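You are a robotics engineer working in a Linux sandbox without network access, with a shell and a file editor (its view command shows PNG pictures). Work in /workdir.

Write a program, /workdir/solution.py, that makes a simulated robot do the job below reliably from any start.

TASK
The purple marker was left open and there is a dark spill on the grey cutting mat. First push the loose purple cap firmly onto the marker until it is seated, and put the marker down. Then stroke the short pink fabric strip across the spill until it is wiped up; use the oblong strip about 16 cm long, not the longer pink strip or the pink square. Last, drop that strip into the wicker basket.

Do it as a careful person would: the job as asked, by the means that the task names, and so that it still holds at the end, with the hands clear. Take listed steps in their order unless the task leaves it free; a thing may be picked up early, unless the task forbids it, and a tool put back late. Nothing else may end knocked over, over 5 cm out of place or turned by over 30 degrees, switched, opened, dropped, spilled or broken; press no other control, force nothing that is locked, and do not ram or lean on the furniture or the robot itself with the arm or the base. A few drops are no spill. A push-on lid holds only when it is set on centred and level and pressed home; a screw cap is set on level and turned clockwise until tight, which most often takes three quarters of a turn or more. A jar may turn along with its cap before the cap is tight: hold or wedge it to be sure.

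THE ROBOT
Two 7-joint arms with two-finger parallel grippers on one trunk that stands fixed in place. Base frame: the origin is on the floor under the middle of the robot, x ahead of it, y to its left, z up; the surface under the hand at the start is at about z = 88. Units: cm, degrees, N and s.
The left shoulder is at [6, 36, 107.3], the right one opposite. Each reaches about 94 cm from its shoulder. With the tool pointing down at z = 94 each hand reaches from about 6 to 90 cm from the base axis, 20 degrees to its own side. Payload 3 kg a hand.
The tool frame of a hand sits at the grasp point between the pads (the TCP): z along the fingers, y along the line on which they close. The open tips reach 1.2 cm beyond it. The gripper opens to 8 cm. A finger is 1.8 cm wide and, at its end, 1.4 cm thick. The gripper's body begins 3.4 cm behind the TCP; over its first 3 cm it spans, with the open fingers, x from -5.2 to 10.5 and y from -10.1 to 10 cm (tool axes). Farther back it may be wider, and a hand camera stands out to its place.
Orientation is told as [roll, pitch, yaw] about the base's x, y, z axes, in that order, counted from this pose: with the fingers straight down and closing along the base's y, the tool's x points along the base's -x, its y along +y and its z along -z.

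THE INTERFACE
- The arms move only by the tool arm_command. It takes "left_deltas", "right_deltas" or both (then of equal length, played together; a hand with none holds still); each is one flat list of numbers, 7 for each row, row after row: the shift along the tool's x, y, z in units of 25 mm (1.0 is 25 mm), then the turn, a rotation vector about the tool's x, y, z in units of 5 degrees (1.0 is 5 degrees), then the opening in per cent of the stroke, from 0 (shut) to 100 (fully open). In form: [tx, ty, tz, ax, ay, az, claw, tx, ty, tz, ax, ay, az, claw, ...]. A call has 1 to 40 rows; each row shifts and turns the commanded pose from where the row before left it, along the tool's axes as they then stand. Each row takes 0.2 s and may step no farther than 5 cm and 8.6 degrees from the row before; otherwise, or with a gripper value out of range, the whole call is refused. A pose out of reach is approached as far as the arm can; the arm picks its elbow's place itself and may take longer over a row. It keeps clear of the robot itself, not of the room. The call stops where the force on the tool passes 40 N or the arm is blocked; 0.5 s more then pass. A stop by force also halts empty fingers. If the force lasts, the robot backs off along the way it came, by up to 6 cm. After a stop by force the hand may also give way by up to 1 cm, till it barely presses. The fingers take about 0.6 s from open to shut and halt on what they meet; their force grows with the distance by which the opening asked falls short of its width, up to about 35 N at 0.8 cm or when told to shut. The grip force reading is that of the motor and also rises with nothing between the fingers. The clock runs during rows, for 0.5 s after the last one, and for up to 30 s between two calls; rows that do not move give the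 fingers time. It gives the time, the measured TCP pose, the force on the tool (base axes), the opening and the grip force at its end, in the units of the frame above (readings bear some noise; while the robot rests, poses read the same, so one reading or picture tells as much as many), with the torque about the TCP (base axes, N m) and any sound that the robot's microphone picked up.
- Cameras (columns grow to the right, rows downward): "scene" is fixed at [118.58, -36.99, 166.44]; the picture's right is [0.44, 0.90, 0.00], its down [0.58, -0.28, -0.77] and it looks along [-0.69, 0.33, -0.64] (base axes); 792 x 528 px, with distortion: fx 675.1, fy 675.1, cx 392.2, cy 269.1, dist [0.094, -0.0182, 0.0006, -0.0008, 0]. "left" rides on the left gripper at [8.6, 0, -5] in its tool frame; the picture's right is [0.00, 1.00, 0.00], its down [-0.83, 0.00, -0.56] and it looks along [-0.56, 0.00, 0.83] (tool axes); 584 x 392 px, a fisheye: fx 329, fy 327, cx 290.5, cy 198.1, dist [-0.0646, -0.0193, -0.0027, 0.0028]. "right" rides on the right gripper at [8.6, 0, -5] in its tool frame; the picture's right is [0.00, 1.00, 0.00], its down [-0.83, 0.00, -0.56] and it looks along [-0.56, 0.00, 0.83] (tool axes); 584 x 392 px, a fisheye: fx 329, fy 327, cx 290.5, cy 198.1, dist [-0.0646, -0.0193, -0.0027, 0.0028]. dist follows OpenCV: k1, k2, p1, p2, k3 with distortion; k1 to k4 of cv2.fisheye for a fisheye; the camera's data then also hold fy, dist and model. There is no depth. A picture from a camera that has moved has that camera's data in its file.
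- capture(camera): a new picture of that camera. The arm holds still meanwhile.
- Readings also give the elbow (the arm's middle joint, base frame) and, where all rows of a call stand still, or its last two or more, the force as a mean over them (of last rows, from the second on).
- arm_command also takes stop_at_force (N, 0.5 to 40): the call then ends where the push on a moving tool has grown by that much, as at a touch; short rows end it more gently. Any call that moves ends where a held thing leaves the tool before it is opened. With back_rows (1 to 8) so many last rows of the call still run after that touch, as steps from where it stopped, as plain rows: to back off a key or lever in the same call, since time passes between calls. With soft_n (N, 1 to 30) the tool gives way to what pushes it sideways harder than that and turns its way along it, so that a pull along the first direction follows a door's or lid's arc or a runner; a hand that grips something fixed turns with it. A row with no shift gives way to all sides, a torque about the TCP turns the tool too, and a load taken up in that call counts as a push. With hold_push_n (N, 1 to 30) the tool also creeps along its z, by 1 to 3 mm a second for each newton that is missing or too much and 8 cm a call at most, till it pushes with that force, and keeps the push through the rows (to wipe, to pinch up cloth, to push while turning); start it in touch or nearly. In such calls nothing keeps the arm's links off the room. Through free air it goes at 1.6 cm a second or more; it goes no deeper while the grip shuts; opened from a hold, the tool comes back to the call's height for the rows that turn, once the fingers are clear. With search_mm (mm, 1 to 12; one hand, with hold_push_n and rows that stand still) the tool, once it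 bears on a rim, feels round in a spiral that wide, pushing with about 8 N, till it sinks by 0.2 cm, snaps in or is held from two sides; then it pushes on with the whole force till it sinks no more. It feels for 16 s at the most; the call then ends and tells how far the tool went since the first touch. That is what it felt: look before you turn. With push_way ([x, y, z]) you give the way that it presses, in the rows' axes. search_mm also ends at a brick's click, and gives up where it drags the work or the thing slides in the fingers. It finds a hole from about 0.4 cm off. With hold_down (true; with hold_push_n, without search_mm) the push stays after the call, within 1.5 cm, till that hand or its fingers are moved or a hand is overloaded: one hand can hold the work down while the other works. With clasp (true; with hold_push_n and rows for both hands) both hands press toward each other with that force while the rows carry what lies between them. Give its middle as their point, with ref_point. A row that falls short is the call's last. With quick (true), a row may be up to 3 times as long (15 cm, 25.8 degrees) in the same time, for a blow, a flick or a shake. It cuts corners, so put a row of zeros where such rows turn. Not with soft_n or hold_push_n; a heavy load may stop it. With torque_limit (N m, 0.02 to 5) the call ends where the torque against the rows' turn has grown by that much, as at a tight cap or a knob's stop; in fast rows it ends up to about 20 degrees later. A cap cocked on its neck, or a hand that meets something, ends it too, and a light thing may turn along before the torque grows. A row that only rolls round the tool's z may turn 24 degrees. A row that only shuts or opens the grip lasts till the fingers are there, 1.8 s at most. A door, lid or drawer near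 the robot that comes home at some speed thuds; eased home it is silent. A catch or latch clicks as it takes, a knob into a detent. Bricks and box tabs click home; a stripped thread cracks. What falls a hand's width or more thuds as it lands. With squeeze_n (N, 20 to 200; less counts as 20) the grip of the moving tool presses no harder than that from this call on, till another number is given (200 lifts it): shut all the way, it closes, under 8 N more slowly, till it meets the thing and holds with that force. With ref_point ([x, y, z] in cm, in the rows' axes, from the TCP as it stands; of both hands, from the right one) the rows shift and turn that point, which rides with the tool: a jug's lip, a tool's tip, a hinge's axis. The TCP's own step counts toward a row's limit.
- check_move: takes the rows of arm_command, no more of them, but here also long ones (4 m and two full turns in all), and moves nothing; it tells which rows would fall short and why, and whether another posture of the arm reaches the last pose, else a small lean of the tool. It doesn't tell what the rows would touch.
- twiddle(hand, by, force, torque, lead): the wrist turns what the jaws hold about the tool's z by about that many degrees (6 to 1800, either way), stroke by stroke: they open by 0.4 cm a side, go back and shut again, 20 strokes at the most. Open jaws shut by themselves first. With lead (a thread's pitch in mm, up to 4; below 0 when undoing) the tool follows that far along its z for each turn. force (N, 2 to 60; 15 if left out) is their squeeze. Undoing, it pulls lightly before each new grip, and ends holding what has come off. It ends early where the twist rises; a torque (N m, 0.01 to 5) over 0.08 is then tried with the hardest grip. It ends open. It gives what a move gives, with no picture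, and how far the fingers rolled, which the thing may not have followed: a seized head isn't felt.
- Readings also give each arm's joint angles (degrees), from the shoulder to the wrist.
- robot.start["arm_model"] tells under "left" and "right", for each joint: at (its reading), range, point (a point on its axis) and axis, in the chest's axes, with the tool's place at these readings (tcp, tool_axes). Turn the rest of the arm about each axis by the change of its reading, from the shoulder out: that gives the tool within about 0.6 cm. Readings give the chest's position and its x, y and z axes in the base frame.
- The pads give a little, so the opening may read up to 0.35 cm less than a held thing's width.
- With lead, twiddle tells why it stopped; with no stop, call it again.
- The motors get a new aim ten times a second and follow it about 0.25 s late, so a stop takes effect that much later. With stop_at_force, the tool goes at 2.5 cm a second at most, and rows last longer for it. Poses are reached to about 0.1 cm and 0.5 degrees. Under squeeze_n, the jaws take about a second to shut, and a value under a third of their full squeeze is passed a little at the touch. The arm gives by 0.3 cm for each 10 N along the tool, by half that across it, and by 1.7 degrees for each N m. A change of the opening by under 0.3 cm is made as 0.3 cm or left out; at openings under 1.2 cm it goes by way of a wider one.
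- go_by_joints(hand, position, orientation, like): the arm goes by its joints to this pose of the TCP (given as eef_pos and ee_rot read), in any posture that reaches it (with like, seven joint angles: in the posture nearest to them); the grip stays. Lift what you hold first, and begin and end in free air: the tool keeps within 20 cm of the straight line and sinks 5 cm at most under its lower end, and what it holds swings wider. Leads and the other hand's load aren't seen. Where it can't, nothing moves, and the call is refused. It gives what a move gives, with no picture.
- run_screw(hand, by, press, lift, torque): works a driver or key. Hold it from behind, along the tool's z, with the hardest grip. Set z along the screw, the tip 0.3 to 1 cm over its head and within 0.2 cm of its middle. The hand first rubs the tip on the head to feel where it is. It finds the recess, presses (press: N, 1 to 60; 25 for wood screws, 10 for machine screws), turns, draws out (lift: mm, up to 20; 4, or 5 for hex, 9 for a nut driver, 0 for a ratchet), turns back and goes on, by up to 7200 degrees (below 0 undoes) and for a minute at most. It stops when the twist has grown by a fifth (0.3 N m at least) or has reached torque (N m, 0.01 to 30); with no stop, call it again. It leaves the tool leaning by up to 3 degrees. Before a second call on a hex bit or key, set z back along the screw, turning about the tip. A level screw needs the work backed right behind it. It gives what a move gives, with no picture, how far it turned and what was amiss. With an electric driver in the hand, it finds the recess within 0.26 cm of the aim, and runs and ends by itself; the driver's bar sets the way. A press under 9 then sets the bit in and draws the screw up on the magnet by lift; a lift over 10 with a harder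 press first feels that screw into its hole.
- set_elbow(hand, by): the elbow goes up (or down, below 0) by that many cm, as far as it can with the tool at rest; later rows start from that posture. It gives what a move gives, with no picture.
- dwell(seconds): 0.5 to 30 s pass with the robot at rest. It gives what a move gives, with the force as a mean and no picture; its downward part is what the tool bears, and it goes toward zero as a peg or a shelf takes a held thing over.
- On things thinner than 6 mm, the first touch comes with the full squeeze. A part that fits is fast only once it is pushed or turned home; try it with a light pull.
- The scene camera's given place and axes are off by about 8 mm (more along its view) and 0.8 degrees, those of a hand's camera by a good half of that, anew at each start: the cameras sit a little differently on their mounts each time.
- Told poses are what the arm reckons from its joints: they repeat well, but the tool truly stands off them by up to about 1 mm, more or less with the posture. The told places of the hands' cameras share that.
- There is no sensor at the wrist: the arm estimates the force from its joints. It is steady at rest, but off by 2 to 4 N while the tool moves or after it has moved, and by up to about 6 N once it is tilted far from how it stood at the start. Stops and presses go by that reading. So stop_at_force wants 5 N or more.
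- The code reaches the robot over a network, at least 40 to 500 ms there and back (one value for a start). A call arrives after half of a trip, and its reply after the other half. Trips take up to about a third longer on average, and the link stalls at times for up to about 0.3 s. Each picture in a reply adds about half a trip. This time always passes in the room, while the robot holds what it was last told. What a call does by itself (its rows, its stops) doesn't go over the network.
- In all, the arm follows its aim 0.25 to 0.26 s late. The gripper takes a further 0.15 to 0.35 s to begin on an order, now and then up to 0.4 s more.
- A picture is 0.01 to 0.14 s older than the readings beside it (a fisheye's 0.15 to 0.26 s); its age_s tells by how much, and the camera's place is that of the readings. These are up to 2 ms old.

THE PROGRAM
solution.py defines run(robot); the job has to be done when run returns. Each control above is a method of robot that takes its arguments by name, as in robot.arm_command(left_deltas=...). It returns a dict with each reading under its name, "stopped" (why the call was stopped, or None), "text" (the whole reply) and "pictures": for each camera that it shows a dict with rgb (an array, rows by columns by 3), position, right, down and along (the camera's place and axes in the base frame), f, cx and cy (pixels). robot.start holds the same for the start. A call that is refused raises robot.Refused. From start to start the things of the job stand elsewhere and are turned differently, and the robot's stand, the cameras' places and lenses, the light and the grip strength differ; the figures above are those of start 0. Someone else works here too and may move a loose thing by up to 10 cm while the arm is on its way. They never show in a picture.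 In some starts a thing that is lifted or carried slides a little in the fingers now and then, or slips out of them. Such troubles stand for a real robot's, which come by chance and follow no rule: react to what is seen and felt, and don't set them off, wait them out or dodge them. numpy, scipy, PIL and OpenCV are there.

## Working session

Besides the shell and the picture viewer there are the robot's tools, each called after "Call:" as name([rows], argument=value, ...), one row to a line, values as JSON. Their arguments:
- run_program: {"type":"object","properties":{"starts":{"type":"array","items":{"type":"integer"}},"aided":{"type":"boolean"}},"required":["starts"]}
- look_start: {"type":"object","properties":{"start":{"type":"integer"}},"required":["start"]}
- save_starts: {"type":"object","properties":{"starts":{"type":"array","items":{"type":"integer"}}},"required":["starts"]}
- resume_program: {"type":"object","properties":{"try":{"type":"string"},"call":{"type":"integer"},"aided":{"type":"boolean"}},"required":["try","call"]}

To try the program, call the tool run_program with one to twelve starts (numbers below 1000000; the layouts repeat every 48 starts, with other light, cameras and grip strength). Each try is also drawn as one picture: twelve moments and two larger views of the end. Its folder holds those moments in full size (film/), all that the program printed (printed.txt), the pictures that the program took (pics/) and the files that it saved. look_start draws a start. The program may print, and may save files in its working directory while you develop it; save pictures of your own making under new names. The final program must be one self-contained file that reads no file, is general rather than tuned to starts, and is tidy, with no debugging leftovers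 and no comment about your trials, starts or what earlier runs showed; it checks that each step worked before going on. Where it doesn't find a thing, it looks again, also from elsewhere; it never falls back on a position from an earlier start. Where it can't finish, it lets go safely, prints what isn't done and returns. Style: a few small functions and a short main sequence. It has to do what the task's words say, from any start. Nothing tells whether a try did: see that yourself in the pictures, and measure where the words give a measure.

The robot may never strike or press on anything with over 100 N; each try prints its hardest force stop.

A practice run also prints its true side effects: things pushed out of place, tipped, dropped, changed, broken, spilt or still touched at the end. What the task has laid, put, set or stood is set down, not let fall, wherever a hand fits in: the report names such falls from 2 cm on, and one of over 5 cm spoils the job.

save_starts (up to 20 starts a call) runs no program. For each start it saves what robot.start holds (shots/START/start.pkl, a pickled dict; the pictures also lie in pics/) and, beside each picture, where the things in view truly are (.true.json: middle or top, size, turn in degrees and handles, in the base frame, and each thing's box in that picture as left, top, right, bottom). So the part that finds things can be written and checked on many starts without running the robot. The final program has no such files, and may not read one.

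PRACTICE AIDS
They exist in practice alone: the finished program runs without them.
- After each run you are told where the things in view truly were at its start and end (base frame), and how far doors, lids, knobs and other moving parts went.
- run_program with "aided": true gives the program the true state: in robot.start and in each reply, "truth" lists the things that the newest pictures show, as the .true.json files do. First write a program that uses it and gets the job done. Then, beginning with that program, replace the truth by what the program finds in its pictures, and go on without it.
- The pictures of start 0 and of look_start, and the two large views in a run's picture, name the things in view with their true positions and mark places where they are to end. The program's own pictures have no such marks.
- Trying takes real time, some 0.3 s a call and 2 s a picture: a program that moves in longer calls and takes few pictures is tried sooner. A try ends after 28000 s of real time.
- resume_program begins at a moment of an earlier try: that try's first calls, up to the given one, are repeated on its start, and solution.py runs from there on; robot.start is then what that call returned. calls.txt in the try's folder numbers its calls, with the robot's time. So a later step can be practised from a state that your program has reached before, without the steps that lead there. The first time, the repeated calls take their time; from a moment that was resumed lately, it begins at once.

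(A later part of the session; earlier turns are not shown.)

Call:
run_program(starts=[42,43,44,45,46,47,1019,2128,3237,4346,5455,6564])

```text
start 42: the program ran to its end; ended at 162 s after 85 calls; force stops 0; side effects: none; picture: runs/034_start42/film.png
truly, at the start (base frame, cm): purple fabric marker middle [39.8, 9.4, 88.5], turned -88.0 degrees; short pink fabric strip middle [76.8, 14.0, 88.3], its own corners [[73.9, 22.0, 88.3], [73.3, 6.1, 88.3], [79.7, 5.9, 88.3], [80.3, 22.0, 88.3]], 100% lying open; wicker basket middle [42.1, -15.7, 93.5], turned 123.0 degrees; thread tension dial middle [72.4, -31.6, 112.3], turned to 90.0 degrees (shut 0.0, open 180.0); purple marker cap middle [35.0, 19.2, 89.8], turned -87.0 degrees; red dotted scrap middle [38.4, -12.0, 88.8], its own corners [[40.8, -15.6, 88.8], [41.0, -8.6, 88.9], [36.0, -8.4, 88.8], [35.9, -15.4, 88.8]], 100% lying open; green dotted scrap middle [44.8, -19.9, 88.9], its own corners [[49.1, -19.6, 88.9], [43.1, -16.0, 88.9], [40.4, -20.2, 88.8], [46.4, -23.8, 88.9]], 100% lying open; blue star square middle [55.6, -13.9, 88.0], its own corners [[49.2, -8.9, 88.0], [50.7, -20.2, 88.0], [62.0, -18.9, 88.0], [60.5, -7.6, 88.0]], 100% lying open; start and stop key middle [73.0, -31.0, 105.5], slid to -0.0 (shut 0.0, open 0.3); backstitch key middle [73.1, -33.4, 105.5], slid to -0.0 (shut 0.0, open 0.3); pink flower square middle [55.7, -27.9, 88.0], its own corners [[50.5, -21.7, 88.0], [49.6, -33.1, 88.0], [60.9, -34.1, 88.0], [61.8, -22.7, 88.0]], 100% lying open; bobbin middle [68.3, -18.8, 88.6], turned -87.0 degrees; needle bar middle [77.2, -32.5, 102.9], slid to 0.0 (shut 0.0, open 3.0); bobbin cover middle [70.6, -32.7, 95.5], slid to 0.0 (shut 0.0, open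 3.4)
truly, at the end (base frame, cm): purple fabric marker middle [37.5, 14.2, 88.6], turned -87.0 degrees; short pink fabric strip middle [42.9, -15.2, 89.5], its own corners [[39.0, -13.0, 90.5], [38.7, -16.5, 88.8], [40.8, -18.8, 88.8], [43.6, -14.4, 88.9]], 39% lying open; wicker basket middle [42.1, -15.7, 93.5], turned 123.0 degrees; green dotted scrap middle [44.7, -19.9, 88.9], its own corners [[49.1, -19.6, 88.9], [43.1, -16.0, 88.9], [40.4, -20.2, 88.8], [46.4, -23.8, 88.9]], 100% lying open; red dotted scrap middle [38.4, -12.0, 88.8], its own corners [[40.9, -15.6, 88.8], [41.0, -8.6, 88.9], [36.0, -8.4, 88.8], [35.9, -15.4, 88.8]], 100% lying open; thread tension dial middle [72.4, -31.6, 112.3], turned to 90.0 degrees (shut 0.0, open 180.0); blue star square middle [55.6, -13.9, 88.0], its own corners [[49.2, -8.9, 88.0], [50.7, -20.2, 88.0], [62.0, -18.9, 88.0], [60.5, -7.6, 88.0]], 100% lying open; pink flower square middle [55.7, -27.9, 88.0], its own corners [[50.5, -21.7, 88.0], [49.6, -33.1, 88.0], [60.9, -34.1, 88.0], [61.8, -22.7, 88.0]], 100% lying open; bobbin middle [68.3, -18.8, 88.6], turned -87.0 degrees; bobbin cover middle [70.6, -32.7, 95.5], slid to 0.0 (shut 0.0, open 3.4); blue and cream quilt unit middle [70.1, 58.4, 88.3], its own corners [[56.3, 63.3, 88.3], [57.0, 52.4, 88.3], [83.5, 53.6, 88.3], [82.9, 64.5, 88.3]], 100% lying open; clear quilting ruler middle [67.1, 64.9, 88.5], turned -87.0 degrees; needle bar middle [77.2, -32.5, 102.9], slid to 0.0 (shut 0.0, open 3.0); bobbin middle [72.6, -32.6, 94.7], turned -87.0 degrees; purple marker cap middle [43.1, 14.4, 88.6], turned -99.0 degrees; bobbin middle [72.5, -19.8, 88.6], turned -87.0 degrees
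truly, parts that move: thread tension dial turns from 0 (shut) to 180 (open) degrees: 90 at the start, 90 to 90 on the way, 90 at the end; start and stop key slides from 0 (shut) to 3 (open) mm: -0 at the start, -0 to -0 on the way, -0 at the end; backstitch key slides from 0 (shut) to 3 (open) mm: -0 at the start, -0 to -0 on the way, -0 at the end; needle bar slides from 0 (shut) to 30 (open) mm: 0 at the start, 0 to 0 on the way, 0 at the end; bobbin cover slides from 0 (shut) to 34 (open) mm: 0 at the start, 0 to 0 on the way, 0 at the end; sewing speed slider slides from 0 (shut) to 44 (open) mm: 0 at the start, 0 to 0 on the way, 0 at the end; stitch length dial turns from 0 (shut) to 180 (open) degrees: 60 at the start, 60 to 60 on the way, 60 at the end; bobbin winder shaft turns from 0 (shut) to 360 (open) degrees: 0 at the start, 0 to 0 on the way, 0 at the end
Done.

start 43: the program ran to its end; ended at 172 s after 84 calls; force stops 0; side effects: none; picture: runs/034_start43/film.png
truly, at the start (base frame, cm): purple fabric marker middle [38.5, 11.1, 88.5], turned -91.0 degrees; short pink fabric strip middle [75.7, 13.3, 88.3], its own corners [[73.3, 21.5, 88.3], [71.7, 5.6, 88.3], [78.0, 5.0, 88.3], [79.7, 21.0, 88.3]], 100% lying open; wicker basket middle [40.2, -46.1, 93.5], turned 52.0 degrees; thread tension dial middle [68.4, -32.0, 112.3], turned to 90.0 degrees (shut 0.0, open 180.0); thread take-up lever middle [69.5, -35.7, 114.1], slid to 0.0 (shut -0.1, open 4.0); start and stop key middle [69.0, -31.4, 105.5], slid to -0.0 (shut 0.0, open 0.3); backstitch key middle [69.0, -33.8, 105.5], slid to -0.0 (shut 0.0, open 0.3); blue star square middle [52.7, -13.2, 88.0], its own corners [[46.6, -7.9, 88.0], [47.4, -19.2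, 88.0], [58.8, -18.6, 88.0], [58.0, -7.2, 88.0]], 100% lying open; pink flower square middle [52.0, -27.2, 88.0], its own corners [[47.1, -20.7, 88.0], [45.5, -32.0, 88.0], [56.8, -33.7, 88.0], [58.4, -22.4, 88.0]], 100% lying open; bobbin cover middle [66.5, -32.9, 95.5], slid to 0.0 (shut 0.0, open 3.4); bobbin middle [65.1, -18.9, 88.6], turned -91.0 degrees; presser bar middle [74.8, -33.1, 102.3], slid to 0.8 (shut 0.0, open 0.8); bobbin middle [68.5, -33.0, 94.7], turned -91.0 degrees; bobbin middle [69.2, -20.2, 88.6], turned -91.0 degrees; sewing speed slider middle [68.1, -48.4, 112.6], slid to 0.0 (shut 0.0, open 4.4); presser foot middle [74.3, -33.1, 97.3], slid to -0.0 (shut 0.0, open 0.4)
truly, at the end (base frame, cm): purple fabric marker middle [36.5, 11.2, 88.6], turned -91.0 degrees; short pink fabric strip middle [41.1, -43.2, 89.4], its own corners [[36.1, -42.8, 89.9], [38.4, -44.9, 88.9], [41.1, -45.7, 88.8], [39.4, -37.6, 88.8]], 54% lying open; wicker basket middle [40.2, -46.1, 93.5], turned 52.0 degrees; sewing speed slider middle [68.1, -48.4, 112.6], slid to 0.0 (shut 0.0, open 4.4); thread tension dial middle [68.4, -32.0, 112.3], turned to 90.0 degrees (shut 0.0, open 180.0); red dotted scrap middle [42.5, -41.4, 88.8], its own corners [[39.9, -44.9, 88.8], [46.5, -42.8, 88.8], [45.1, -38.0, 88.8], [38.4, -40.1, 88.8]], 100% lying open; green dotted scrap middle [37.1, -49.9, 88.8], its own corners [[38.7, -54.0, 88.8], [40.3, -47.1, 88.8], [35.4, -45.9, 88.8], [33.9, -52.8, 88.8]], 100% lying open; stitch length dial middle [66.0, -60.3, 103.0], turned to 60.0 degrees (shut 0.0, open 180.0); backstitch key middle [69.0, -33.8, 105.5], slid to -0.0 (shut 0.0, open 0.3); bobbin winder shaft middle [72.6, -60.0, 117.4], turned to 0.0 degrees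 (shut 0.0, open 360.0); start and stop key middle [69.0, -31.4, 105.5], slid to -0.0 (shut 0.0, open 0.3); thread spool middle [76.2, -52.6, 119.8], turned -91.0 degrees; bobbin winder lever middle [72.6, -62.9, 118.0], slid to 0.0 (shut 0.0, open 1.2); feed dog switch middle [64.8, -43.4, 92.8], slid to 0.0 (shut 0.0, open 2.0); sewing machine middle [74.1, -46.6, 105.7], turned -91.0 degrees; bobbin cover middle [66.5, -32.9, 95.5], slid to 0.0 (shut 0.0, open 3.4)
truly, parts that move: thread tension dial turns from 0 (shut) to 180 (open) degrees: 90 at the start, 90 to 90 on the way, 90 at the end; thread take-up lever slides from -1 (shut) to 40 (open) mm: 0 at the start, 0 to 0 on the way, 0 at the end; start and stop key slides from 0 (shut) to 3 (open) mm: -0 at the start, -0 to -0 on the way, -0 at the end; backstitch key slides from 0 (shut) to 3 (open) mm: -0 at the start, -0 to -0 on the way, -0 at the end; bobbin cover slides from 0 (shut) to 34 (open) mm: 0 at the start, 0 to 0 on the way, 0 at the end; presser bar slides from 0 (shut) to 8 (open) mm: 8 at the start, 8 to 8 on the way, 8 at the end; sewing speed slider slides from 0 (shut) to 44 (open) mm: 0 at the start, 0 to 0 on the way, 0 at the end; presser foot slides from 0 (shut) to 4 (open) mm: -0 at the start, -0 to -0 on the way, -0 at the end
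Done.

start 44: the program ran to its end; ended at 171 s after 84 calls; force stops 0; side effects: none; picture: runs/034_start44/film.png
truly, at the start (base frame, cm): purple fabric marker middle [44.5, 3.6, 88.5], turned -95.0 degrees; short pink fabric strip middle [81.7, 3.7, 88.3], its own corners [[79.8, 12.0, 88.3], [77.3, -3.7, 88.3], [83.6, -4.7, 88.3], [86.1, 11.2, 88.3]], 100% lying open; wicker basket middle [44.5, -24.8, 93.5], turned 50.0 degrees; thread tension dial middle [71.8, -41.0, 112.3], turned to 90.0 degrees (shut 0.0, open 180.0); thread take-up lever middle [72.7, -44.8, 114.1], slid to 0.0 (shut -0.1, open 4.0); start and stop key middle [72.4, -40.5, 105.5], slid to -0.0 (shut 0.0, open 0.3); backstitch key middle [72.3, -42.9, 105.5], slid to -0.0 (shut 0.0, open 0.3); red dotted scrap middle [47.0, -20.3, 88.9], its own corners [[44.2, -23.6, 88.9], [51.0, -21.8, 88.9], [49.7, -16.9, 88.9], [43.0, -18.8, 88.9]], 100% lying open; blue star square middle [57.3, -21.4, 88.0], its own corners [[51.5, -15.7, 88.0], [51.6, -27.1, 88.0], [63.0, -27.1, 88.0], [62.9, -15.7, 88.0]], 100% lying open; green dotted scrap middle [41.2, -28.6, 88.8], its own corners [[42.8, -32.7, 88.9], [44.5, -25.9, 88.9], [39.7, -24.5, 88.8], [38.0, -31.3, 88.8]], 100% lying open; purple marker cap middle [40.9, 14.0, 89.8], turned -94.0 degrees; needle bar middle [76.5, -42.5, 102.9], slid to 0.0 (shut 0.0, open 3.0)
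truly, at the end (base frame, cm): purple fabric marker middle [42.9, 4.9, 88.6], turned -94.0 degrees; short pink fabric strip middle [45.2, -28.9, 89.4], its own corners [[40.9, -27.4, 89.8], [41.4, -29.0, 89.1], [44.5, -28.9, 88.9], [45.6, -27.8, 88.9]], 39% lying open; wicker basket middle [44.5, -24.8, 93.5], turned 50.0 degrees; green dotted scrap middle [41.2, -28.7, 88.8], its own corners [[42.7, -32.7, 88.9], [44.5, -26.0, 88.9], [39.7, -24.6, 88.8], [37.9, -31.4, 88.8]], 100% lying open; red dotted scrap middle [47.0, -20.3, 88.9], its own corners [[44.2, -23.6, 88.9], [51.0, -21.8, 88.9], [49.7, -16.9, 88.9], [43.0, -18.8, 88.9]], 100% lying open; thread tension dial middle [71.8, -41.0, 112.3], turned to 90.0 degrees (shut 0.0, open 180.0); thread take-up lever middle [72.7, -44.8, 114.1], slid to 0.0 (shut -0.1, open 4.0); blue star square middle [57.3, -21.4, 88.0], its own corners [[51.5, -15.7, 88.0], [51.6, -27.1, 88.0], [63.0, -27.1, 88.0], [62.9, -15.7, 88.0]], 100% lying open; start and stop key middle [72.4, -40.5, 105.5], slid to -0.0 (shut 0.0, open 0.3); pink flower square middle [55.7, -35.3, 88.0], its own corners [[51.2, -28.6, 88.0], [49.0, -39.7, 88.0], [60.1, -42.1, 88.0], [62.4, -30.9, 88.0]], 100% lying open; backstitch key middle [72.3, -42.9, 105.5], slid to -0.0 (shut 0.0, open 0.3); bobbin cover middle [69.9, -41.9, 95.5], slid to 0.0 (shut 0.0, open 3.4); needle bar middle [76.5, -42.5, 102.9], slid to 0.0 (shut 0.0, open 3.0); bobbin middle [69.3, -27.8, 88.6], turned -94.0 degrees; bobbin middle [71.9, -42.1, 94.7], turned -94.0 degrees; presser bar middle [78.2, -42.5, 102.3], slid to 0.8 (shut 0.0, open 0.8)
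truly, parts that move: thread tension dial turns from 0 (shut) to 180 (open) degrees: 90 at the start, 90 to 90 on the way, 90 at the end; thread take-up lever slides from -1 (shut) to 40 (open) mm: 0 at the start, 0 to 0 on the way, 0 at the end; start and stop key slides from 0 (shut) to 3 (open) mm: -0 at the start, -0 to -0 on the way, -0 at the end; backstitch key slides from 0 (shut) to 3 (open) mm: -0 at the start, -0 to -0 on the way, -0 at the end; needle bar slides from 0 (shut) to 30 (open) mm: 0 at the start, 0 to 0 on the way, 0 at the end; sewing speed slider slides from 0 (shut) to 44 (open) mm: 0 at the start, 0 to 0 on the way, 0 at the end; stitch length dial turns from 0 (shut) to 180 (open) degrees: 60 at the start, 60 to 60 on the way, 60 at the end; bobbin winder shaft turns from 0 (shut) to 360 (open) degrees: 0 at the start, 0 to 0 on the way, 0 at the end
Done.

start 45: the program ran to its end; ended at 182 s after 82 calls; force stops 0; side effects: none; picture: runs/034_start45/film.png
truly, at the start (base frame, cm): purple fabric marker middle [38.0, 11.1, 88.5], turned -92.0 degrees; short pink fabric strip middle [75.2, 12.6, 88.3], its own corners [[73.0, 20.9, 88.3], [71.1, 5.0, 88.3], [77.4, 4.3, 88.3], [79.4, 20.2, 88.3]], 100% lying open; wicker basket middle [31.0, -31.3, 93.5], turned -1.0 degrees; start and stop key middle [67.6, -31.9, 105.5], slid to -0.0 (shut 0.0, open 0.3); backstitch key middle [67.5, -34.3, 105.5], slid to -0.0 (shut 0.0, open 0.3); needle bar middle [71.7, -33.7, 102.9], slid to 0.0 (shut 0.0, open 3.0); blue star square middle [51.7, -13.4, 88.0], its own corners [[45.8, -7.9, 88.0], [46.3, -19.3, 88.0], [57.7, -18.9, 88.0], [57.1, -7.5, 88.0]], 100% lying open; sewing speed slider middle [66.4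, -48.9, 112.6], slid to 0.0 (shut 0.0, open 4.4); presser bar middle [73.4, -33.7, 102.3], slid to 0.8 (shut 0.0, open 0.8); purple marker cap middle [34.0, 21.3, 89.8], turned -92.0 degrees; bobbin cover middle [65.1, -33.4, 95.5], slid to 0.0 (shut 0.0, open 3.4); pink flower square middle [50.7, -27.4, 88.0], its own corners [[46.0, -20.8, 88.0], [44.2, -32.0, 88.0], [55.4, -34.0, 88.0], [57.2, -22.7, 88.0]], 100% lying open; blue and cream quilt unit middle [72.3, 57.4, 88.3], its own corners [[59.0, 63.5, 88.3], [58.7, 52.5, 88.3], [85.2, 51.5, 88.3], [85.6, 62.4, 88.3]], 100% lying open
truly, at the end (base frame, cm): purple fabric marker middle [35.5, 11.3, 88.6], turned -92.0 degrees; short pink fabric strip middle [31.5, -29.2, 89.5], its own corners [[28.6, -26.1, 89.0], [27.7, -32.1, 88.9], [33.5, -32.6, 88.8], [30.1, -26.2, 88.8]], 40% lying open; wicker basket middle [31.0, -31.3, 93.5], turned -1.0 degrees; red dotted scrap middle [36.1, -30.3, 88.8], its own corners [[31.7, -30.3, 88.8], [37.4, -34.4, 88.8], [40.4, -30.4, 88.8], [34.7, -26.3, 88.8]], 100% lying open; green dotted scrap middle [26.0, -31.2, 88.8], its own corners [[23.8, -34.9, 88.8], [30.2, -32.0, 88.8], [28.2, -27.4, 88.8], [21.8, -30.3, 88.8]], 100% lying open; pink flower square middle [50.7, -27.4, 88.0], its own corners [[46.0, -20.8, 88.0], [44.2, -32.0, 88.0], [55.4, -34.0, 88.0], [57.2, -22.7, 88.0]], 100% lying open; bobbin cover middle [65.1, -33.4, 95.5], slid to 0.0 (shut 0.0, open 3.4); blue star square middle [51.7, -13.4, 88.0], its own corners [[45.8, -7.9, 88.0], [46.3, -19.3, 88.0], [57.7, -18.9, 88.0], [57.1, -7.5, 88.0]], 100% lying open; blue and cream quilt unit middle [72.3, 57.4, 88.3], its own corners [[59.0, 63.5, 88.3], [58.7, 52.5, 88.3], [85.2, 51.5, 88.3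], [85.6, 62.4, 88.3]], 100% lying open; clear quilting ruler middle [69.8, 64.1, 88.5], turned -92.0 degrees; feed dog switch middle [63.2, -43.8, 92.8], slid to 0.0 (shut 0.0, open 2.0)
truly, parts that move: start and stop key slides from 0 (shut) to 3 (open) mm: -0 at the start, -0 to -0 on the way, -0 at the end; backstitch key slides from 0 (shut) to 3 (open) mm: -0 at the start, -0 to -0 on the way, -0 at the end; needle bar slides from 0 (shut) to 30 (open) mm: 0 at the start, 0 to 0 on the way, 0 at the end; sewing speed slider slides from 0 (shut) to 44 (open) mm: 0 at the start, 0 to 0 on the way, 0 at the end; presser bar slides from 0 (shut) to 8 (open) mm: 8 at the start, 8 to 8 on the way, 8 at the end; bobbin cover slides from 0 (shut) to 34 (open) mm: 0 at the start, 0 to 0 on the way, 0 at the end; bobbin winder shaft turns from 0 (shut) to 360 (open) degrees: 0 at the start, 0 to 0 on the way, 0 at the end; stitch length dial turns from 0 (shut) to 180 (open) degrees: 60 at the start, 60 to 60 on the way, 60 at the end
Done.

start 46: the program ran to its end; ended at 164 s after 85 calls; force stops 0; side effects: none; picture: runs/034_start46/film.png
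truly, at the start (base frame, cm): purple fabric marker middle [42.6, 7.5, 88.5], turned -86.0 degrees; short pink fabric strip middle [79.3, 13.4, 88.3], its own corners [[76.2, 21.3, 88.3], [76.2, 5.3, 88.3], [82.5, 5.4, 88.3], [82.5, 21.4, 88.3]], 100% lying open; wicker basket middle [55.1, -40.0, 93.5], turned 88.0 degrees; thread tension dial middle [76.5, -32.4, 112.3], turned to 90.0 degrees (shut 0.0, open 180.0); start and stop key middle [77.1, -31.7, 105.5], slid to -0.0 (shut 0.0, open 0.3); backstitch key middle [77.3, -34.1, 105.5], slid to -0.0 (shut 0.0, open 0.3); needle bar middle [81.4, -33.1, 102.9], slid to 0.0 (shut 0.0, open 3.0); sewing speed slider middle [77.9, -48.7, 112.6], slid to 0.0 (shut 0.0, open 4.4); presser bar middle [83.1, -32.9, 102.3], slid to 0.8 (shut 0.0, open 0.8); bobbin cover middle [74.8, -33.5, 95.5], slid to 0.0 (shut 0.0, open 3.4); bobbin middle [76.8, -33.4, 94.7], turned -85.0 degrees; presser foot middle [82.5, -32.9, 97.3], slid to -0.0 (shut 0.0, open 0.4); blue star square middle [59.1, -15.3, 88.0], its own corners [[52.5, -10.6, 88.0], [54.4, -21.8, 88.0], [65.7, -20.0, 88.0], [63.8, -8.8, 88.0]], 100% lying open; thread spool middle [86.3, -52.2, 119.8], turned -85.0 degrees; pink flower square middle [59.8, -29.3, 88.0], its own corners [[54.3, -23.3, 88.0], [53.8, -34.7, 88.0], [65.2, -35.3, 88.0], [65.7, -23.9, 88.0]], 100% lying open; bobbin middle [72.0, -19.7, 88.6], turned -85.0 degrees
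truly, at the end (base frame, cm): purple fabric marker middle [40.4, 7.2, 88.6], turned -87.0 degrees; short pink fabric strip middle [55.6, -39.3, 89.4], its own corners [[50.9, -39.0, 89.1], [51.2, -39.5, 90.6], [53.6, -40.0, 88.9], [55.3, -38.5, 88.9]], 39% lying open; wicker basket middle [55.1, -40.0, 93.5], turned 88.0 degrees; backstitch key middle [77.3, -34.1, 105.5], slid to -0.0 (shut 0.0, open 0.3); start and stop key middle [77.1, -31.7, 105.5], slid to -0.0 (shut 0.0, open 0.3); red dotted scrap middle [54.2, -34.8, 88.9], its own corners [[54.1, -39.2, 88.9], [58.2, -33.6, 88.9], [54.3, -30.5, 88.9], [50.1, -36.1, 88.9]], 100% lying open; green dotted scrap middle [54.8, -44.9, 88.8], its own corners [[58.6, -47.2, 88.8], [55.7, -40.8, 88.9], [51.1, -42.7, 88.8], [53.9, -49.1, 88.8]], 100% lying open; bobbin cover middle [74.8, -33.5, 95.5], slid to 0.0 (shut 0.0, open 3.4); feed dog switch middle [74.1, -44.1, 92.8], slid to 0.0 (shut 0.0, open 2.0); pink flower square middle [59.8, -29.3, 88.0], its own corners [[54.3, -23.3, 88.0], [53.8, -34.7, 88.0], [65.2, -35.3, 88.0], [65.7, -23.9, 88.0]], 100% lying open; bobbin middle [76.8, -33.4, 94.7], turned -85.0 degrees; sewing machine middle [83.7, -46.3, 105.7], turned -85.0 degrees; presser foot middle [82.5, -32.9, 97.3], slid to -0.0 (shut 0.0, open 0.4); blue star square middle [59.1, -15.3, 88.0], its own corners [[52.5, -10.6, 88.0], [54.4, -21.8, 88.0], [65.7, -20.0, 88.0], [63.8, -8.8, 88.0]], 100% lying open; bobbin middle [72.0, -19.7, 88.6], turned -85.0 degrees; clear quilting ruler middle [67.8, 63.9, 88.5], turned -85.0 degrees
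truly, parts that move: thread tension dial turns from 0 (shut) to 180 (open) degrees: 90 at the start, 90 to 90 on the way, 90 at the end; start and stop key slides from 0 (shut) to 3 (open) mm: -0 at the start, -0 to -0 on the way, -0 at the end; backstitch key slides from 0 (shut) to 3 (open) mm: -0 at the start, -0 to -0 on the way, -0 at the end; needle bar slides from 0 (shut) to 30 (open) mm: 0 at the start, 0 to 0 on the way, 0 at the end; sewing speed slider slides from 0 (shut) to 44 (open) mm: 0 at the start, 0 to 0 on the way, 0 at the end; presser bar slides from 0 (shut) to 8 (open) mm: 8 at the start, 8 to 8 on the way, 8 at the end; bobbin cover slides from 0 (shut) to 34 (open) mm: 0 at the start, 0 to 0 on the way, 0 at the end; presser foot slides from 0 (shut) to 4 (open) mm: -0 at the start, -0 to -0 on the way, -0 at the end
Done.

start 47: the program ran to its end; ended at 171 s after 85 calls; force stops 0; side effects: none; picture: runs/034_start47/film.png
truly, at the start (base frame, cm): purple fabric marker middle [43.3, 11.1, 88.5], turned -87.0 degrees; short pink fabric strip middle [80.2, 15.8, 88.3], its own corners [[77.3, 23.9, 88.3], [76.8, 7.9, 88.3], [83.1, 7.7, 88.3], [83.7, 23.8, 88.3]], 100% lying open; wicker basket middle [37.3, -33.0, 93.5], turned 76.0 degrees; thread tension dial middle [76.1, -29.8, 112.3], turned to 90.0 degrees (shut 0.0, open 180.0); thread take-up lever middle [77.4, -33.4, 114.1], slid to 0.0 (shut -0.1, open 4.0); start and stop key middle [76.6, -29.2, 105.5], slid to -0.0 (shut 0.0, open 0.3); backstitch key middle [76.8, -31.6, 105.5], slid to -0.0 (shut 0.0, open 0.3); needle bar middle [80.9, -30.6, 102.9], slid to 0.0 (shut 0.0, open 3.0); presser bar middle [82.6, -30.5, 102.3], slid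 to 0.8 (shut 0.0, open 0.8); bobbin cover middle [74.3, -30.9, 95.5], slid to 0.0 (shut 0.0, open 3.4); bobbin middle [76.3, -30.8, 94.7], turned -87.0 degrees; presser foot middle [82.0, -30.5, 97.3], slid to -0.0 (shut 0.0, open 0.4); sewing speed slider middle [76.9, -46.2, 112.6], slid to 0.0 (shut 0.0, open 4.4); bobbin middle [71.9, -17.0, 88.6], turned -87.0 degrees; feed dogs middle [81.3, -30.5, 95.5], slid to 0.0 (shut 0.0, open 0.3); blue star square middle [59.2, -12.2, 88.0], its own corners [[52.7, -7.2, 88.0], [54.3, -18.5, 88.0], [65.6, -17.1, 88.0], [64.0, -5.8, 88.0]], 100% lying open
truly, at the end (base frame, cm): purple fabric marker middle [41.2, 11.0, 88.6], turned -87.0 degrees; short pink fabric strip middle [35.6, -30.9, 89.5], its own corners [[34.3, -26.1, 88.9], [33.2, -31.6, 88.8], [35.0, -31.5, 89.5], [35.7, -30.7, 88.9]], 38% lying open; wicker basket middle [37.3, -33.0, 93.5], turned 76.0 degrees; red dotted scrap middle [37.6, -27.8, 88.8], its own corners [[36.5, -32.0, 88.8], [41.8, -27.4, 88.8], [38.6, -23.6, 88.8], [33.3, -28.2, 88.8]], 100% lying open; green dotted scrap middle [36.1, -37.8, 88.8], its own corners [[39.2, -40.8, 88.8], [37.9, -33.9, 88.8], [32.9, -34.8, 88.8], [34.3, -41.6, 88.8]], 100% lying open; thread tension dial middle [76.1, -29.8, 112.3], turned to 90.0 degrees (shut 0.0, open 180.0); pink flower square middle [59.4, -26.2, 88.0], its own corners [[54.1, -20.0, 88.0], [53.3, -31.4, 88.0], [64.6, -32.3, 88.0], [65.4, -21.0, 88.0]], 100% lying open; start and stop key middle [76.6, -29.2, 105.5], slid to -0.0 (shut 0.0, open 0.3); blue and cream quilt unit middle [73.4, 60.2, 88.3], its own corners [[59.5, 65.1, 88.3], [60.2, 54.1, 88.3], [86.7, 55.5, 88.3], [86.1, 66.4, 88.3]], 100% lying open; clear quilting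 ruler middle [70.3, 66.7, 88.5], turned -87.0 degrees; blue star square middle [59.2, -12.2, 88.0], its own corners [[52.7, -7.2, 88.0], [54.3, -18.5, 88.0], [65.6, -17.1, 88.0], [64.0, -5.8, 88.0]], 100% lying open; bobbin cover middle [74.3, -30.9, 95.5], slid to 0.0 (shut 0.0, open 3.4)
truly, parts that move: thread tension dial turns from 0 (shut) to 180 (open) degrees: 90 at the start, 90 to 90 on the way, 90 at the end; thread take-up lever slides from -1 (shut) to 40 (open) mm: 0 at the start, 0 to 0 on the way, 0 at the end; start and stop key slides from 0 (shut) to 3 (open) mm: -0 at the start, -0 to -0 on the way, -0 at the end; backstitch key slides from 0 (shut) to 3 (open) mm: -0 at the start, -0 to -0 on the way, -0 at the end; needle bar slides from 0 (shut) to 30 (open) mm: 0 at the start, 0 to 0 on the way, 0 at the end; presser bar slides from 0 (shut) to 8 (open) mm: 8 at the start, 8 to 8 on the way, 8 at the end; bobbin cover slides from 0 (shut) to 34 (open) mm: 0 at the start, 0 to 0 on the way, 0 at the end; presser foot slides from 0 (shut) to 4 (open) mm: -0 at the start, -0 to -0 on the way, -0 at the end
Done.

start 1019: the program ran to its end; ended at 195 s after 97 calls; force stops 0; side effects: none; picture: runs/034_start1019/film.png
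truly, at the start (base frame, cm): purple fabric marker middle [41.2, 14.0, 88.5], turned -87.0 degrees; short pink fabric strip middle [78.1, 19.3, 88.3], its own corners [[75.1, 27.3, 88.3], [74.8, 11.3, 88.3], [81.1, 11.2, 88.3], [81.4, 27.3, 88.3]], 100% lying open; wicker basket middle [41.3, -24.8, 93.5], turned 1.0 degrees; thread tension dial middle [74.6, -26.4, 112.3], turned to 90.0 degrees (shut 0.0, open 180.0); thread take-up lever middle [76.0, -30.0, 114.1], slid to 0.0 (shut -0.1, open 4.0); start and stop key middle [75.1, -25.8, 105.5], slid to -0.0 (shut 0.0, open 0.3); backstitch key middle [75.3, -28.2, 105.5], slid to -0.0 (shut 0.0, open 0.3); presser bar middle [81.1, -27.0, 102.3], slid to 0.8 (shut 0.0, open 0.8); blue star square middle [57.4, -9.0, 88.0], its own corners [[50.9, -4.2, 88.0], [52.6, -15.4, 88.0], [63.9, -13.8, 88.0], [62.2, -2.6, 88.0]], 100% lying open; bobbin cover middle [72.8, -27.5, 95.5], slid to 0.0 (shut 0.0, open 3.4); sewing speed slider middle [75.6, -42.8, 112.6], slid to 0.0 (shut 0.0, open 4.4); pink flower square middle [57.8, -23.0, 88.0], its own corners [[52.5, -17.0, 88.0], [51.8, -28.3, 88.0], [63.1, -29.1, 88.0], [63.8, -17.7, 88.0]], 100% lying open; bobbin middle [74.8, -27.4, 94.7], turned -86.0 degrees; bobbin middle [70.2, -13.7, 88.6], turned -86.0 degrees; red dotted scrap middle [46.4, -23.7, 88.9], its own corners [[42.1, -23.8, 88.8], [47.9, -27.7, 88.9], [50.8, -23.6, 88.9], [45.0, -19.7, 88.9]], 100% lying open; purple marker cap middle [36.2, 23.7, 89.8], turned -86.0 degrees
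truly, at the end (base frame, cm): purple fabric marker middle [38.9, 13.7, 88.6], turned 91.0 degrees; short pink fabric strip middle [38.5, -23.7, 89.4], its own corners [[37.0, -18.2, 88.8], [39.0, -20.7, 88.8], [38.1, -23.3, 88.9], [40.9, -21.1, 88.8]], 51% lying open; wicker basket middle [41.3, -24.8, 93.5], turned 1.0 degrees; green dotted scrap middle [36.3, -24.7, 88.8], its own corners [[34.2, -28.5, 88.8], [40.5, -25.5, 88.8], [38.4, -20.9, 88.8], [32.1, -24.0, 88.8]], 100% lying open; red dotted scrap middle [46.4, -23.7, 88.9], its own corners [[42.1, -23.8, 88.8], [47.9, -27.7, 88.9], [50.8, -23.6, 88.9], [45.0, -19.7, 88.9]], 100% lying open; pink flower square middle [57.8, -23.0, 88.0], its own corners [[52.5, -17.0, 88.0], [51.8, -28.3, 88.0], [63.1, -29.1, 88.0], [63.8, -17.7, 88.0]], 100% lying open; blue star square middle [57.4, -9.0, 88.0], its own corners [[50.9, -4.2, 88.0], [52.6, -15.4, 88.0], [63.9, -13.8, 88.0], [62.2, -2.6, 88.0]], 100% lying open; bobbin cover middle [72.8, -27.5, 95.5], slid to 0.0 (shut 0.0, open 3.4); needle bar middle [79.4, -27.2, 102.9], slid to 0.0 (shut 0.0, open 3.0); bobbin middle [74.8, -27.4, 94.7], turned -86.0 degrees; blue and cream quilt unit middle [70.6, 63.5, 88.3], its own corners [[56.7, 68.2, 88.3], [57.5, 57.3, 88.3], [84.1, 59.0, 88.3], [83.3, 69.9, 88.3]], 100% lying open; feed dog switch middle [72.0, -38.1, 92.8], slid to 0.0 (shut 0.0, open 2.0); clear quilting ruler middle [67.5, 70.0, 88.5], turned -86.0 degrees; bobbin middle [70.2, -13.7, 88.6], turned -86.0 degrees
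truly, parts that move: thread tension dial turns from 0 (shut) to 180 (open) degrees: 90 at the start, 90 to 90 on the way, 90 at the end; thread take-up lever slides from -1 (shut) to 40 (open) mm: 0 at the start, 0 to 0 on the way, 0 at the end; start and stop key slides from 0 (shut) to 3 (open) mm: -0 at the start, -0 to -0 on the way, -0 at the end; backstitch key slides from 0 (shut) to 3 (open) mm: -0 at the start, -0 to -0 on the way, -0 at the end; presser bar slides from 0 (shut) to 8 (open) mm: 8 at the start, 8 to 8 on the way, 8 at the end; bobbin cover slides from 0 (shut) to 34 (open) mm: 0 at the start, 0 to 0 on the way, 0 at the end; sewing speed slider slides from 0 (shut) to 44 (open) mm: 0 at the start, 0 to 0 on the way, 0 at the end; stitch length dial turns from 0 (shut) to 180 (open) degrees: 60 at the start, 60 to 60 on the way, 60 at the end
Trying to cap the marker and put it down: it is not between the fingers.
Done.

start 2128: the program ran to its end; ended at 266 s after 135 calls; force stops 0; side effects: none; picture: runs/034_start2128/film.png
truly, at the start (base frame, cm): purple fabric marker middle [45.0, 1.8, 88.5], turned -89.0 degrees; short pink fabric strip middle [82.0, 5.5, 88.3], its own corners [[79.4, 13.6, 88.3], [78.4, -2.3, 88.3], [84.7, -2.7, 88.3], [85.7, 13.4, 88.3]], 100% lying open; wicker basket middle [48.4, -55.4, 93.5], turned 68.0 degrees; thread tension dial middle [76.5, -40.0, 112.3], turned to 90.0 degrees (shut 0.0, open 180.0); start and stop key middle [77.1, -39.4, 105.5], slid to -0.0 (shut 0.0, open 0.3); backstitch key middle [77.1, -41.8, 105.5], slid to -0.0 (shut 0.0, open 0.3); needle bar middle [81.2, -41.0, 102.9], slid to 0.0 (shut 0.0, open 3.0); bobbin cover middle [74.7, -41.0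, 95.5], slid to 0.0 (shut 0.0, open 3.4); sewing speed slider middle [76.8, -56.4, 112.6], slid to 0.0 (shut 0.0, open 4.4); presser bar middle [82.9, -40.9, 102.3], slid to 0.8 (shut 0.0, open 0.8); bobbin middle [76.6, -41.0, 94.7], turned -89.0 degrees; pink flower square middle [59.9, -35.9, 88.0], its own corners [[54.8, -29.6, 88.0], [53.6, -40.9, 88.0], [64.9, -42.2, 88.0], [66.1, -30.8, 88.0]], 100% lying open; blue star square middle [60.1, -21.9, 88.0], its own corners [[53.8, -16.7, 88.0], [55.0, -28.1, 88.0], [66.4, -27.0, 88.0], [65.2, -15.6, 88.0]], 100% lying open; presser foot middle [82.4, -40.9, 97.3], slid to -0.0 (shut 0.0, open 0.4); bobbin middle [72.7, -27.1, 88.6], turned -89.0 degrees; feed dog switch middle [73.3, -51.6, 92.8], slid to 0.0 (shut 0.0, open 2.0)
truly, at the end (base frame, cm): purple fabric marker middle [42.8, 1.3, 88.6], turned -89.0 degrees; short pink fabric strip middle [49.0, -56.5, 89.7], its own corners [[44.6, -53.0, 90.1], [45.4, -58.9, 88.9], [48.4, -57.4, 89.0], [46.7, -53.5, 88.9]], 36% lying open; wicker basket middle [48.4, -55.4, 93.5], turned 68.0 degrees; sewing speed slider middle [76.8, -56.4, 112.6], slid to 0.0 (shut 0.0, open 4.4); red dotted scrap middle [49.4, -50.3, 88.8], its own corners [[47.8, -54.3, 88.8], [53.7, -50.5, 88.8], [51.0, -46.2, 88.8], [45.2, -50.1, 88.8]], 100% lying open; green dotted scrap middle [46.4, -60.0, 88.8], its own corners [[49.1, -63.5, 88.8], [48.8, -56.5, 88.8], [43.8, -56.6, 88.8], [44.1, -63.6, 88.8]], 100% lying open; thread tension dial middle [76.5, -40.0, 112.3], turned to 90.0 degrees (shut 0.0, open 180.0); stitch length dial middle [75.2, -68.4, 103.0], turned to 60.0 degrees (shut 0.0, open 180.0); backstitch key middle [77.1, -41.8, 105.5], slid to -0.0 (shut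 0.0, open 0.3); bobbin winder shaft middle [81.8, -67.9, 117.4], turned to 0.0 degrees (shut 0.0, open 360.0); start and stop key middle [77.1, -39.4, 105.5], slid to -0.0 (shut 0.0, open 0.3); thread spool middle [85.0, -60.3, 119.8], turned -89.0 degrees; bobbin winder lever middle [81.9, -70.8, 118.0], slid to 0.0 (shut 0.0, open 1.2); feed dog switch middle [73.3, -51.6, 92.8], slid to 0.0 (shut 0.0, open 2.0); bobbin cover middle [74.7, -41.0, 95.5], slid to 0.0 (shut 0.0, open 3.4); sewing machine middle [82.7, -54.4, 105.7], turned -89.0 degrees
truly, parts that move: thread tension dial turns from 0 (shut) to 180 (open) degrees: 90 at the start, 90 to 90 on the way, 90 at the end; start and stop key slides from 0 (shut) to 3 (open) mm: -0 at the start, -0 to -0 on the way, -0 at the end; backstitch key slides from 0 (shut) to 3 (open) mm: -0 at the start, -0 to -0 on the way, -0 at the end; needle bar slides from 0 (shut) to 30 (open) mm: 0 at the start, 0 to 0 on the way, 0 at the end; bobbin cover slides from 0 (shut) to 34 (open) mm: 0 at the start, 0 to 0 on the way, 0 at the end; sewing speed slider slides from 0 (shut) to 44 (open) mm: 0 at the start, 0 to 0 on the way, 0 at the end; presser bar slides from 0 (shut) to 8 (open) mm: 8 at the start, 8 to 8 on the way, 8 at the end; presser foot slides from 0 (shut) to 4 (open) mm: -0 at the start, -0 to -0 on the way, -0 at the end
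Trying to cap the marker and put it down: a held thing slipped out of the fingers.
Trying to cap the marker and put it down: a held thing slipped out of the fingers.
Done.

start 3237: the program ran to its end; ended at 187 s after 98 calls; force stops 0; side effects: none; picture: runs/034_start3237/film.png
truly, at the start (base frame, cm): purple fabric marker middle [37.3, 10.7, 88.5], turned -88.0 degrees; short pink fabric strip middle [74.4, 14.8, 88.3], its own corners [[71.6, 22.9, 88.3], [70.8, 6.9, 88.3], [77.1, 6.6, 88.3], [77.9, 22.7, 88.3]], 100% lying open; wicker basket middle [34.0, -14.4, 93.5], turned 132.0 degrees; thread tension dial middle [69.4, -30.8, 112.3], turned to 90.0 degrees (shut 0.0, open 180.0); thread take-up lever middle [70.6, -34.4, 114.1], slid to 0.0 (shut -0.1, open 4.0); start and stop key middle [69.9, -30.2, 105.5], slid to -0.0 (shut 0.0, open 0.3); backstitch key middle [70.0, -32.6, 105.5], slid to -0.0 (shut 0.0, open 0.3); needle bar middle [74.1, -31.7, 102.9], slid to 0.0 (shut 0.0, open 3.0); blue star square middle [52.7, -12.9, 88.0], its own corners [[46.4, -7.8, 88.0], [47.7, -19.1, 88.0], [59.0, -17.9, 88.0], [57.7, -6.6, 88.0]], 100% lying open; presser bar middle [75.8, -31.6, 102.3], slid to 0.8 (shut 0.0, open 0.8); bobbin middle [65.4, -17.9, 88.6], turned -88.0 degrees; purple marker cap middle [32.6, 20.5, 89.8], turned -88.0 degrees; bobbin cover middle [67.6, -31.8, 95.5], slid to 0.0 (shut 0.0, open 3.4); bobbin middle [69.6, -19.0, 88.6], turned -88.0 degrees; bobbin middle [69.5, -31.8, 94.7], turned -88.0 degrees; presser foot middle [75.3, -31.6, 97.3], slid to -0.0 (shut 0.0, open 0.4)
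truly, at the end (base frame, cm): purple fabric marker middle [35.2, 14.6, 88.6], turned -88.0 degrees; short pink fabric strip middle [33.0, -14.7, 89.3], its own corners [[27.4, -12.6, 89.2], [31.1, -14.6, 88.9], [36.3, -17.4, 88.9], [31.8, -8.2, 88.9]], 58% lying open; wicker basket middle [34.0, -14.4, 93.5], turned 132.0 degrees; green dotted scrap middle [37.7, -18.2, 88.8], its own corners [[41.8, -16.8, 88.9], [35.1, -14.9, 88.8], [33.6, -19.6, 88.8], [40.3, -21.5, 88.8]], 100% lying open; red dotted scrap middle [29.5, -11.4, 88.8], its own corners [[32.5, -14.5, 88.8], [31.3, -7.6, 88.8], [26.4, -8.4, 88.8], [27.6, -15.2, 88.8]], 100% lying open; blue star square middle [52.7, -12.9, 88.0], its own corners [[46.4, -7.8, 88.0], [47.7, -19.1, 88.0], [59.0, -17.9, 88.0], [57.7, -6.6, 88.0]], 100% lying open; pink flower square middle [52.7, -26.9, 88.0], its own corners [[47.6, -20.6, 88.0], [46.5, -32.0, 88.0], [57.8, -33.1, 88.0], [58.9, -21.8, 88.0]], 100% lying open; blue and cream quilt unit middle [68.3, 59.3, 88.3], its own corners [[54.5, 64.4, 88.3], [55.0, 53.4, 88.3], [81.6, 54.3, 88.3], [81.2, 65.2, 88.3]], 100% lying open; clear quilting ruler middle [65.3, 65.8, 88.5], turned -88.0 degrees; purple marker cap middle [40.8, 14.8, 88.6], turned -115.0 degrees; bobbin middle [65.4, -17.9, 88.6], turned -88.0 degrees
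truly, parts that move: thread tension dial turns from 0 (shut) to 180 (open) degrees: 90 at the start, 90 to 90 on the way, 90 at the end; thread take-up lever slides from -1 (shut) to 40 (open) mm: 0 at the start, 0 to 0 on the way, 0 at the end; start and stop key slides from 0 (shut) to 3 (open) mm: -0 at the start, -0 to -0 on the way, -0 at the end; backstitch key slides from 0 (shut) to 3 (open) mm: -0 at the start, -0 to -0 on the way, -0 at the end; needle bar slides from 0 (shut) to 30 (open) mm: 0 at the start, 0 to 0 on the way, 0 at the end; presser bar slides from 0 (shut) to 8 (open) mm: 8 at the start, 8 to 8 on the way, 8 at the end; bobbin cover slides from 0 (shut) to 34 (open) mm: 0 at the start, 0 to 0 on the way, 0 at the end; presser foot slides from 0 (shut) to 4 (open) mm: -0 at the start, -0 to -0 on the way, -0 at the end
Trying to cap the marker and put it down: it is not between the fingers.
Done.

start 4346: the program ran to its end; ended at 555 s after 329 calls; force stops 1, the hardest at 40 N; side effects: marker/cap tipped; pressed on table with the arm or base; picture: runs/034_start4346/film.png
truly, at the start (base frame, cm): purple fabric marker middle [41.8, 14.4, 88.5], turned -94.0 degrees; short pink fabric strip middle [79.0, 14.6, 88.3], its own corners [[77.1, 23.0, 88.3], [74.7, 7.2, 88.3], [80.9, 6.3, 88.3], [83.4, 22.1, 88.3]], 100% lying open; wicker basket middle [40.5, -21.1, 93.5], turned 96.0 degrees; thread tension dial middle [69.3, -30.2, 112.3], turned to 90.0 degrees (shut 0.0, open 180.0); thread take-up lever middle [70.2, -33.9, 114.1], slid to 0.0 (shut -0.1, open 4.0); start and stop key middle [70.0, -29.6, 105.5], slid to -0.0 (shut 0.0, open 0.3); backstitch key middle [69.8, -32.0, 105.5],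 slid to -0.0 (shut 0.0, open 0.3); needle bar middle [74.0, -31.6, 102.9], slid to 0.0 (shut 0.0, open 3.0); presser bar middle [75.7, -31.6, 102.3], slid to 0.8 (shut 0.0, open 0.8); bobbin cover middle [67.4, -31.0, 95.5], slid to 0.0 (shut 0.0, open 3.4); sewing speed slider middle [68.2, -46.5, 112.6], slid to 0.0 (shut 0.0, open 4.4); presser foot middle [75.2, -31.6, 97.3], slid to -0.0 (shut 0.0, open 0.4); bobbin middle [69.4, -31.2, 94.7], turned -94.0 degrees; purple marker cap middle [38.1, 24.7, 89.8], turned -94.0 degrees; bobbin middle [66.7, -16.9, 88.6], turned -94.0 degrees; bobbin middle [70.8, -18.4, 88.6], turned -94.0 degrees
truly, at the end (base frame, cm): purple fabric marker middle [52.4, 9.8, 88.8], turned 162.0 degrees; short pink fabric strip middle [79.0, 14.6, 88.3], its own corners [[77.1, 23.0, 88.3], [74.7, 7.2, 88.3], [80.9, 6.3, 88.3], [83.4, 22.1, 88.3]], 100% lying open; wicker basket middle [40.5, -21.1, 93.5], turned 96.0 degrees; sewing speed slider middle [68.2, -46.5, 112.6], slid to 0.0 (shut 0.0, open 4.4); stitch length dial middle [65.5, -58.4, 103.0], turned to 60.0 degrees (shut 0.0, open 180.0); bobbin winder shaft middle [72.1, -58.4, 117.4], turned to 0.0 degrees (shut 0.0, open 360.0); thread spool middle [76.0, -51.2, 119.8], turned -94.0 degrees; thread tension dial middle [69.3, -30.2, 112.3], turned to 90.0 degrees (shut 0.0, open 180.0); handwheel middle [72.7, -66.3, 111.8], turned to 0.0 degrees (shut 0.0, open 360.0); backstitch key middle [69.8, -32.0, 105.5], slid to -0.0 (shut 0.0, open 0.3); sewing machine middle [74.3, -45.0, 105.7], turned -94.0 degrees; sewing machine power switch middle [63.9, -59.3, 92.8], turned to -10.0 degrees (shut -10.0, open 10.0); feed dog switch middle [65.2, -41.4, 92.8], slid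 to 0.0 (shut 0.0, open 2.0); start and stop key middle [70.0, -29.6, 105.5], slid to -0.0 (shut 0.0, open 0.3); purple marker cap middle [37.8, 65.5, 88.6], turned -54.0 degrees; bobbin cover middle [67.4, -31.0, 95.5], slid to 0.0 (shut 0.0, open 3.4)
truly, parts that move: thread tension dial turns from 0 (shut) to 180 (open) degrees: 90 at the start, 90 to 90 on the way, 90 at the end; thread take-up lever slides from -1 (shut) to 40 (open) mm: 0 at the start, 0 to 0 on the way, 0 at the end; start and stop key slides from 0 (shut) to 3 (open) mm: -0 at the start, -0 to -0 on the way, -0 at the end; backstitch key slides from 0 (shut) to 3 (open) mm: -0 at the start, -0 to -0 on the way, -0 at the end; needle bar slides from 0 (shut) to 30 (open) mm: 0 at the start, 0 to 0 on the way, 0 at the end; presser bar slides from 0 (shut) to 8 (open) mm: 8 at the start, 8 to 8 on the way, 8 at the end; bobbin cover slides from 0 (shut) to 34 (open) mm: 0 at the start, 0 to 0 on the way, 0 at the end; sewing speed slider slides from 0 (shut) to 44 (open) mm: 0 at the start, 0 to 0 on the way, 0 at the end
Trying to cap the marker and put it down: a held thing slipped out of the fingers.
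Trying to cap the marker and put it down: a held thing slipped out of the fingers.
Trying to cap the marker and put it down: cap and marker do not both sit well in the fingers.
Trying to cap the marker and put it down: a held thing slipped out of the fingers.
Trying to cap the marker and put it down: a held thing slipped out of the fingers.
Trying to cap the marker and put it down: the left hand did not get where it should.
Trying to cap the marker and put it down: cap and marker do not both sit well in the fingers.
Trying to cap the marker and put it down: a held thing slipped out of the fingers.
Trying to cap the marker and put it down: a held thing slipped out of the fingers.
Trying to cap the marker and put it down: cap and marker do not both sit well in the fingers.
Trying to cap the marker and put it down: a held thing slipped out of the fingers.
Trying to cap the marker and put it down: the left hand did not get where it should.
Trying to cap the marker and put it down: a held thing slipped out of the fingers.
Trying to cap the marker and put it down: the left hand did not get where it should.
Trying to cap the marker and put it down: cap and marker do not both sit well in the fingers.
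Not done: cap the marker and put it down; wipe up the spill; drop the strip into the basket

start 5455: the program ran to its end; ended at 188 s after 85 calls; force stops 0; side effects: none; picture: runs/034_start5455/film.png
truly, at the start (base frame, cm): purple fabric marker middle [44.7, 6.1, 88.5], turned -93.0 degrees; short pink fabric strip middle [81.9, 7.3, 88.3], its own corners [[79.8, 15.6, 88.3], [77.7, -0.3, 88.3], [84.0, -1.0, 88.3], [86.1, 14.9, 88.3]], 100% lying open; wicker basket middle [50.3, -46.2, 93.5], turned 16.0 degrees; thread tension dial middle [73.3, -37.7, 112.3], turned to 90.0 degrees (shut 0.0, open 180.0); purple marker cap middle [40.7, 16.3, 89.8], turned -93.0 degrees; thread take-up lever middle [74.3, -41.5, 114.1], slid to 0.0 (shut -0.1, open 4.0); start and stop key middle [73.9, -37.2, 105.5], slid to -0.0 (shut 0.0, open 0.3); backstitch key middle [73.8, -39.6, 105.5], slid to -0.0 (shut 0.0, open 0.3); blue star square middle [58.2, -18.6, 88.0], its own corners [[52.3, -13.0, 88.0], [52.7, -24.4, 88.0], [64.1, -24.1, 88.0], [63.6, -12.7, 88.0]], 100% lying open; needle bar middle [78.0, -39.0, 102.9], slid to 0.0 (shut 0.0, open 3.0); pink flower square middle [57.1, -32.5, 88.0], its own corners [[52.4, -25.9, 88.0], [50.5, -37.1, 88.0], [61.7, -39.1, 88.0], [63.6, -27.9, 88.0]], 100% lying open; bobbin cover middle [71.4, -38.6, 95.5], slid to 0.0 (shut 0.0, open 3.4); presser bar middle [79.7, -39.0, 102.3], slid to 0.8 (shut 0.0, open 0.8); bobbin middle [70.4, -24.6, 88.6], turned -93.0 degrees; bobbin middle [73.4, -38.7, 94.7], turned -93.0 degrees; sewing speed slider middle [72.6, -54.1, 112.6], slid to 0.0 (shut 0.0, open 4.4)
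truly, at the end (base frame, cm): purple fabric marker middle [42.7, 5.8, 88.6], turned -93.0 degrees; short pink fabric strip middle [50.9, -47.3, 89.6], its own corners [[46.8, -45.8, 89.4], [46.0, -46.8, 89.1], [48.7, -48.0, 88.9], [50.9, -46.3, 88.8]], 37% lying open; wicker basket middle [50.3, -46.2, 93.5], turned 16.0 degrees; sewing speed slider middle [72.6, -54.1, 112.6], slid to 0.0 (shut 0.0, open 4.4); thread take-up lever middle [74.3, -41.5, 114.1], slid to 0.0 (shut -0.1, open 4.0); thread tension dial middle [73.3, -37.7, 112.3], turned to 90.0 degrees (shut 0.0, open 180.0); backstitch key middle [73.8, -39.6, 105.5], slid to -0.0 (shut 0.0, open 0.3); start and stop key middle [73.9, -37.2, 105.5], slid to -0.0 (shut 0.0, open 0.3); red dotted scrap middle [54.9, -43.8, 88.9], its own corners [[50.7, -45.0, 88.9], [57.3, -47.3, 88.8], [59.0, -42.6, 88.9], [52.4, -40.3, 88.9]], 100% lying open; green dotted scrap middle [45.4, -47.5, 88.8], its own corners [[44.4, -51.7, 88.8], [49.7, -47.1, 88.8], [46.5, -43.3, 88.9], [41.2, -47.9, 88.8]], 100% lying open; stitch length dial middle [70.1, -66.0, 103.0], turned to 60.0 degrees (shut 0.0, open 180.0); needle bar middle [78.0, -39.0, 102.9], slid to 0.0 (shut 0.0, open 3.0); bobbin cover middle [71.4, -38.6, 95.5], slid to 0.0 (shut 0.0, open 3.4); feed dog switch middle [69.4, -49.1, 92.8], slid to 0.0 (shut 0.0, open 2.0); sewing machine middle [78.6, -52.5, 105.7], turned -93.0 degrees; presser bar middle [79.7, -39.0, 102.3], slid to 0.8 (shut 0.0, open 0.8)
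truly, parts that move: thread tension dial turns from 0 (shut) to 180 (open) degrees: 90 at the start, 90 to 90 on the way, 90 at the end; thread take-up lever slides from -1 (shut) to 40 (open) mm: 0 at the start, 0 to 0 on the way, 0 at the end; start and stop key slides from 0 (shut) to 3 (open) mm: -0 at the start, -0 to -0 on the way, -0 at the end; backstitch key slides from 0 (shut) to 3 (open) mm: -0 at the start, -0 to -0 on the way, -0 at the end; needle bar slides from 0 (shut) to 30 (open) mm: 0 at the start, 0 to 0 on the way, 0 at the end; bobbin cover slides from 0 (shut) to 34 (open) mm: 0 at the start, 0 to 0 on the way, 0 at the end; presser bar slides from 0 (shut) to 8 (open) mm: 8 at the start, 8 to 8 on the way, 8 at the end; sewing speed slider slides from 0 (shut) to 44 (open) mm: 0 at the start, 0 to 0 on the way, 0 at the end
Done.

start 6564: the program ran to its end; ended at 271 s after 147 calls; force stops 0; side effects: none; picture: runs/034_start6564/film.png
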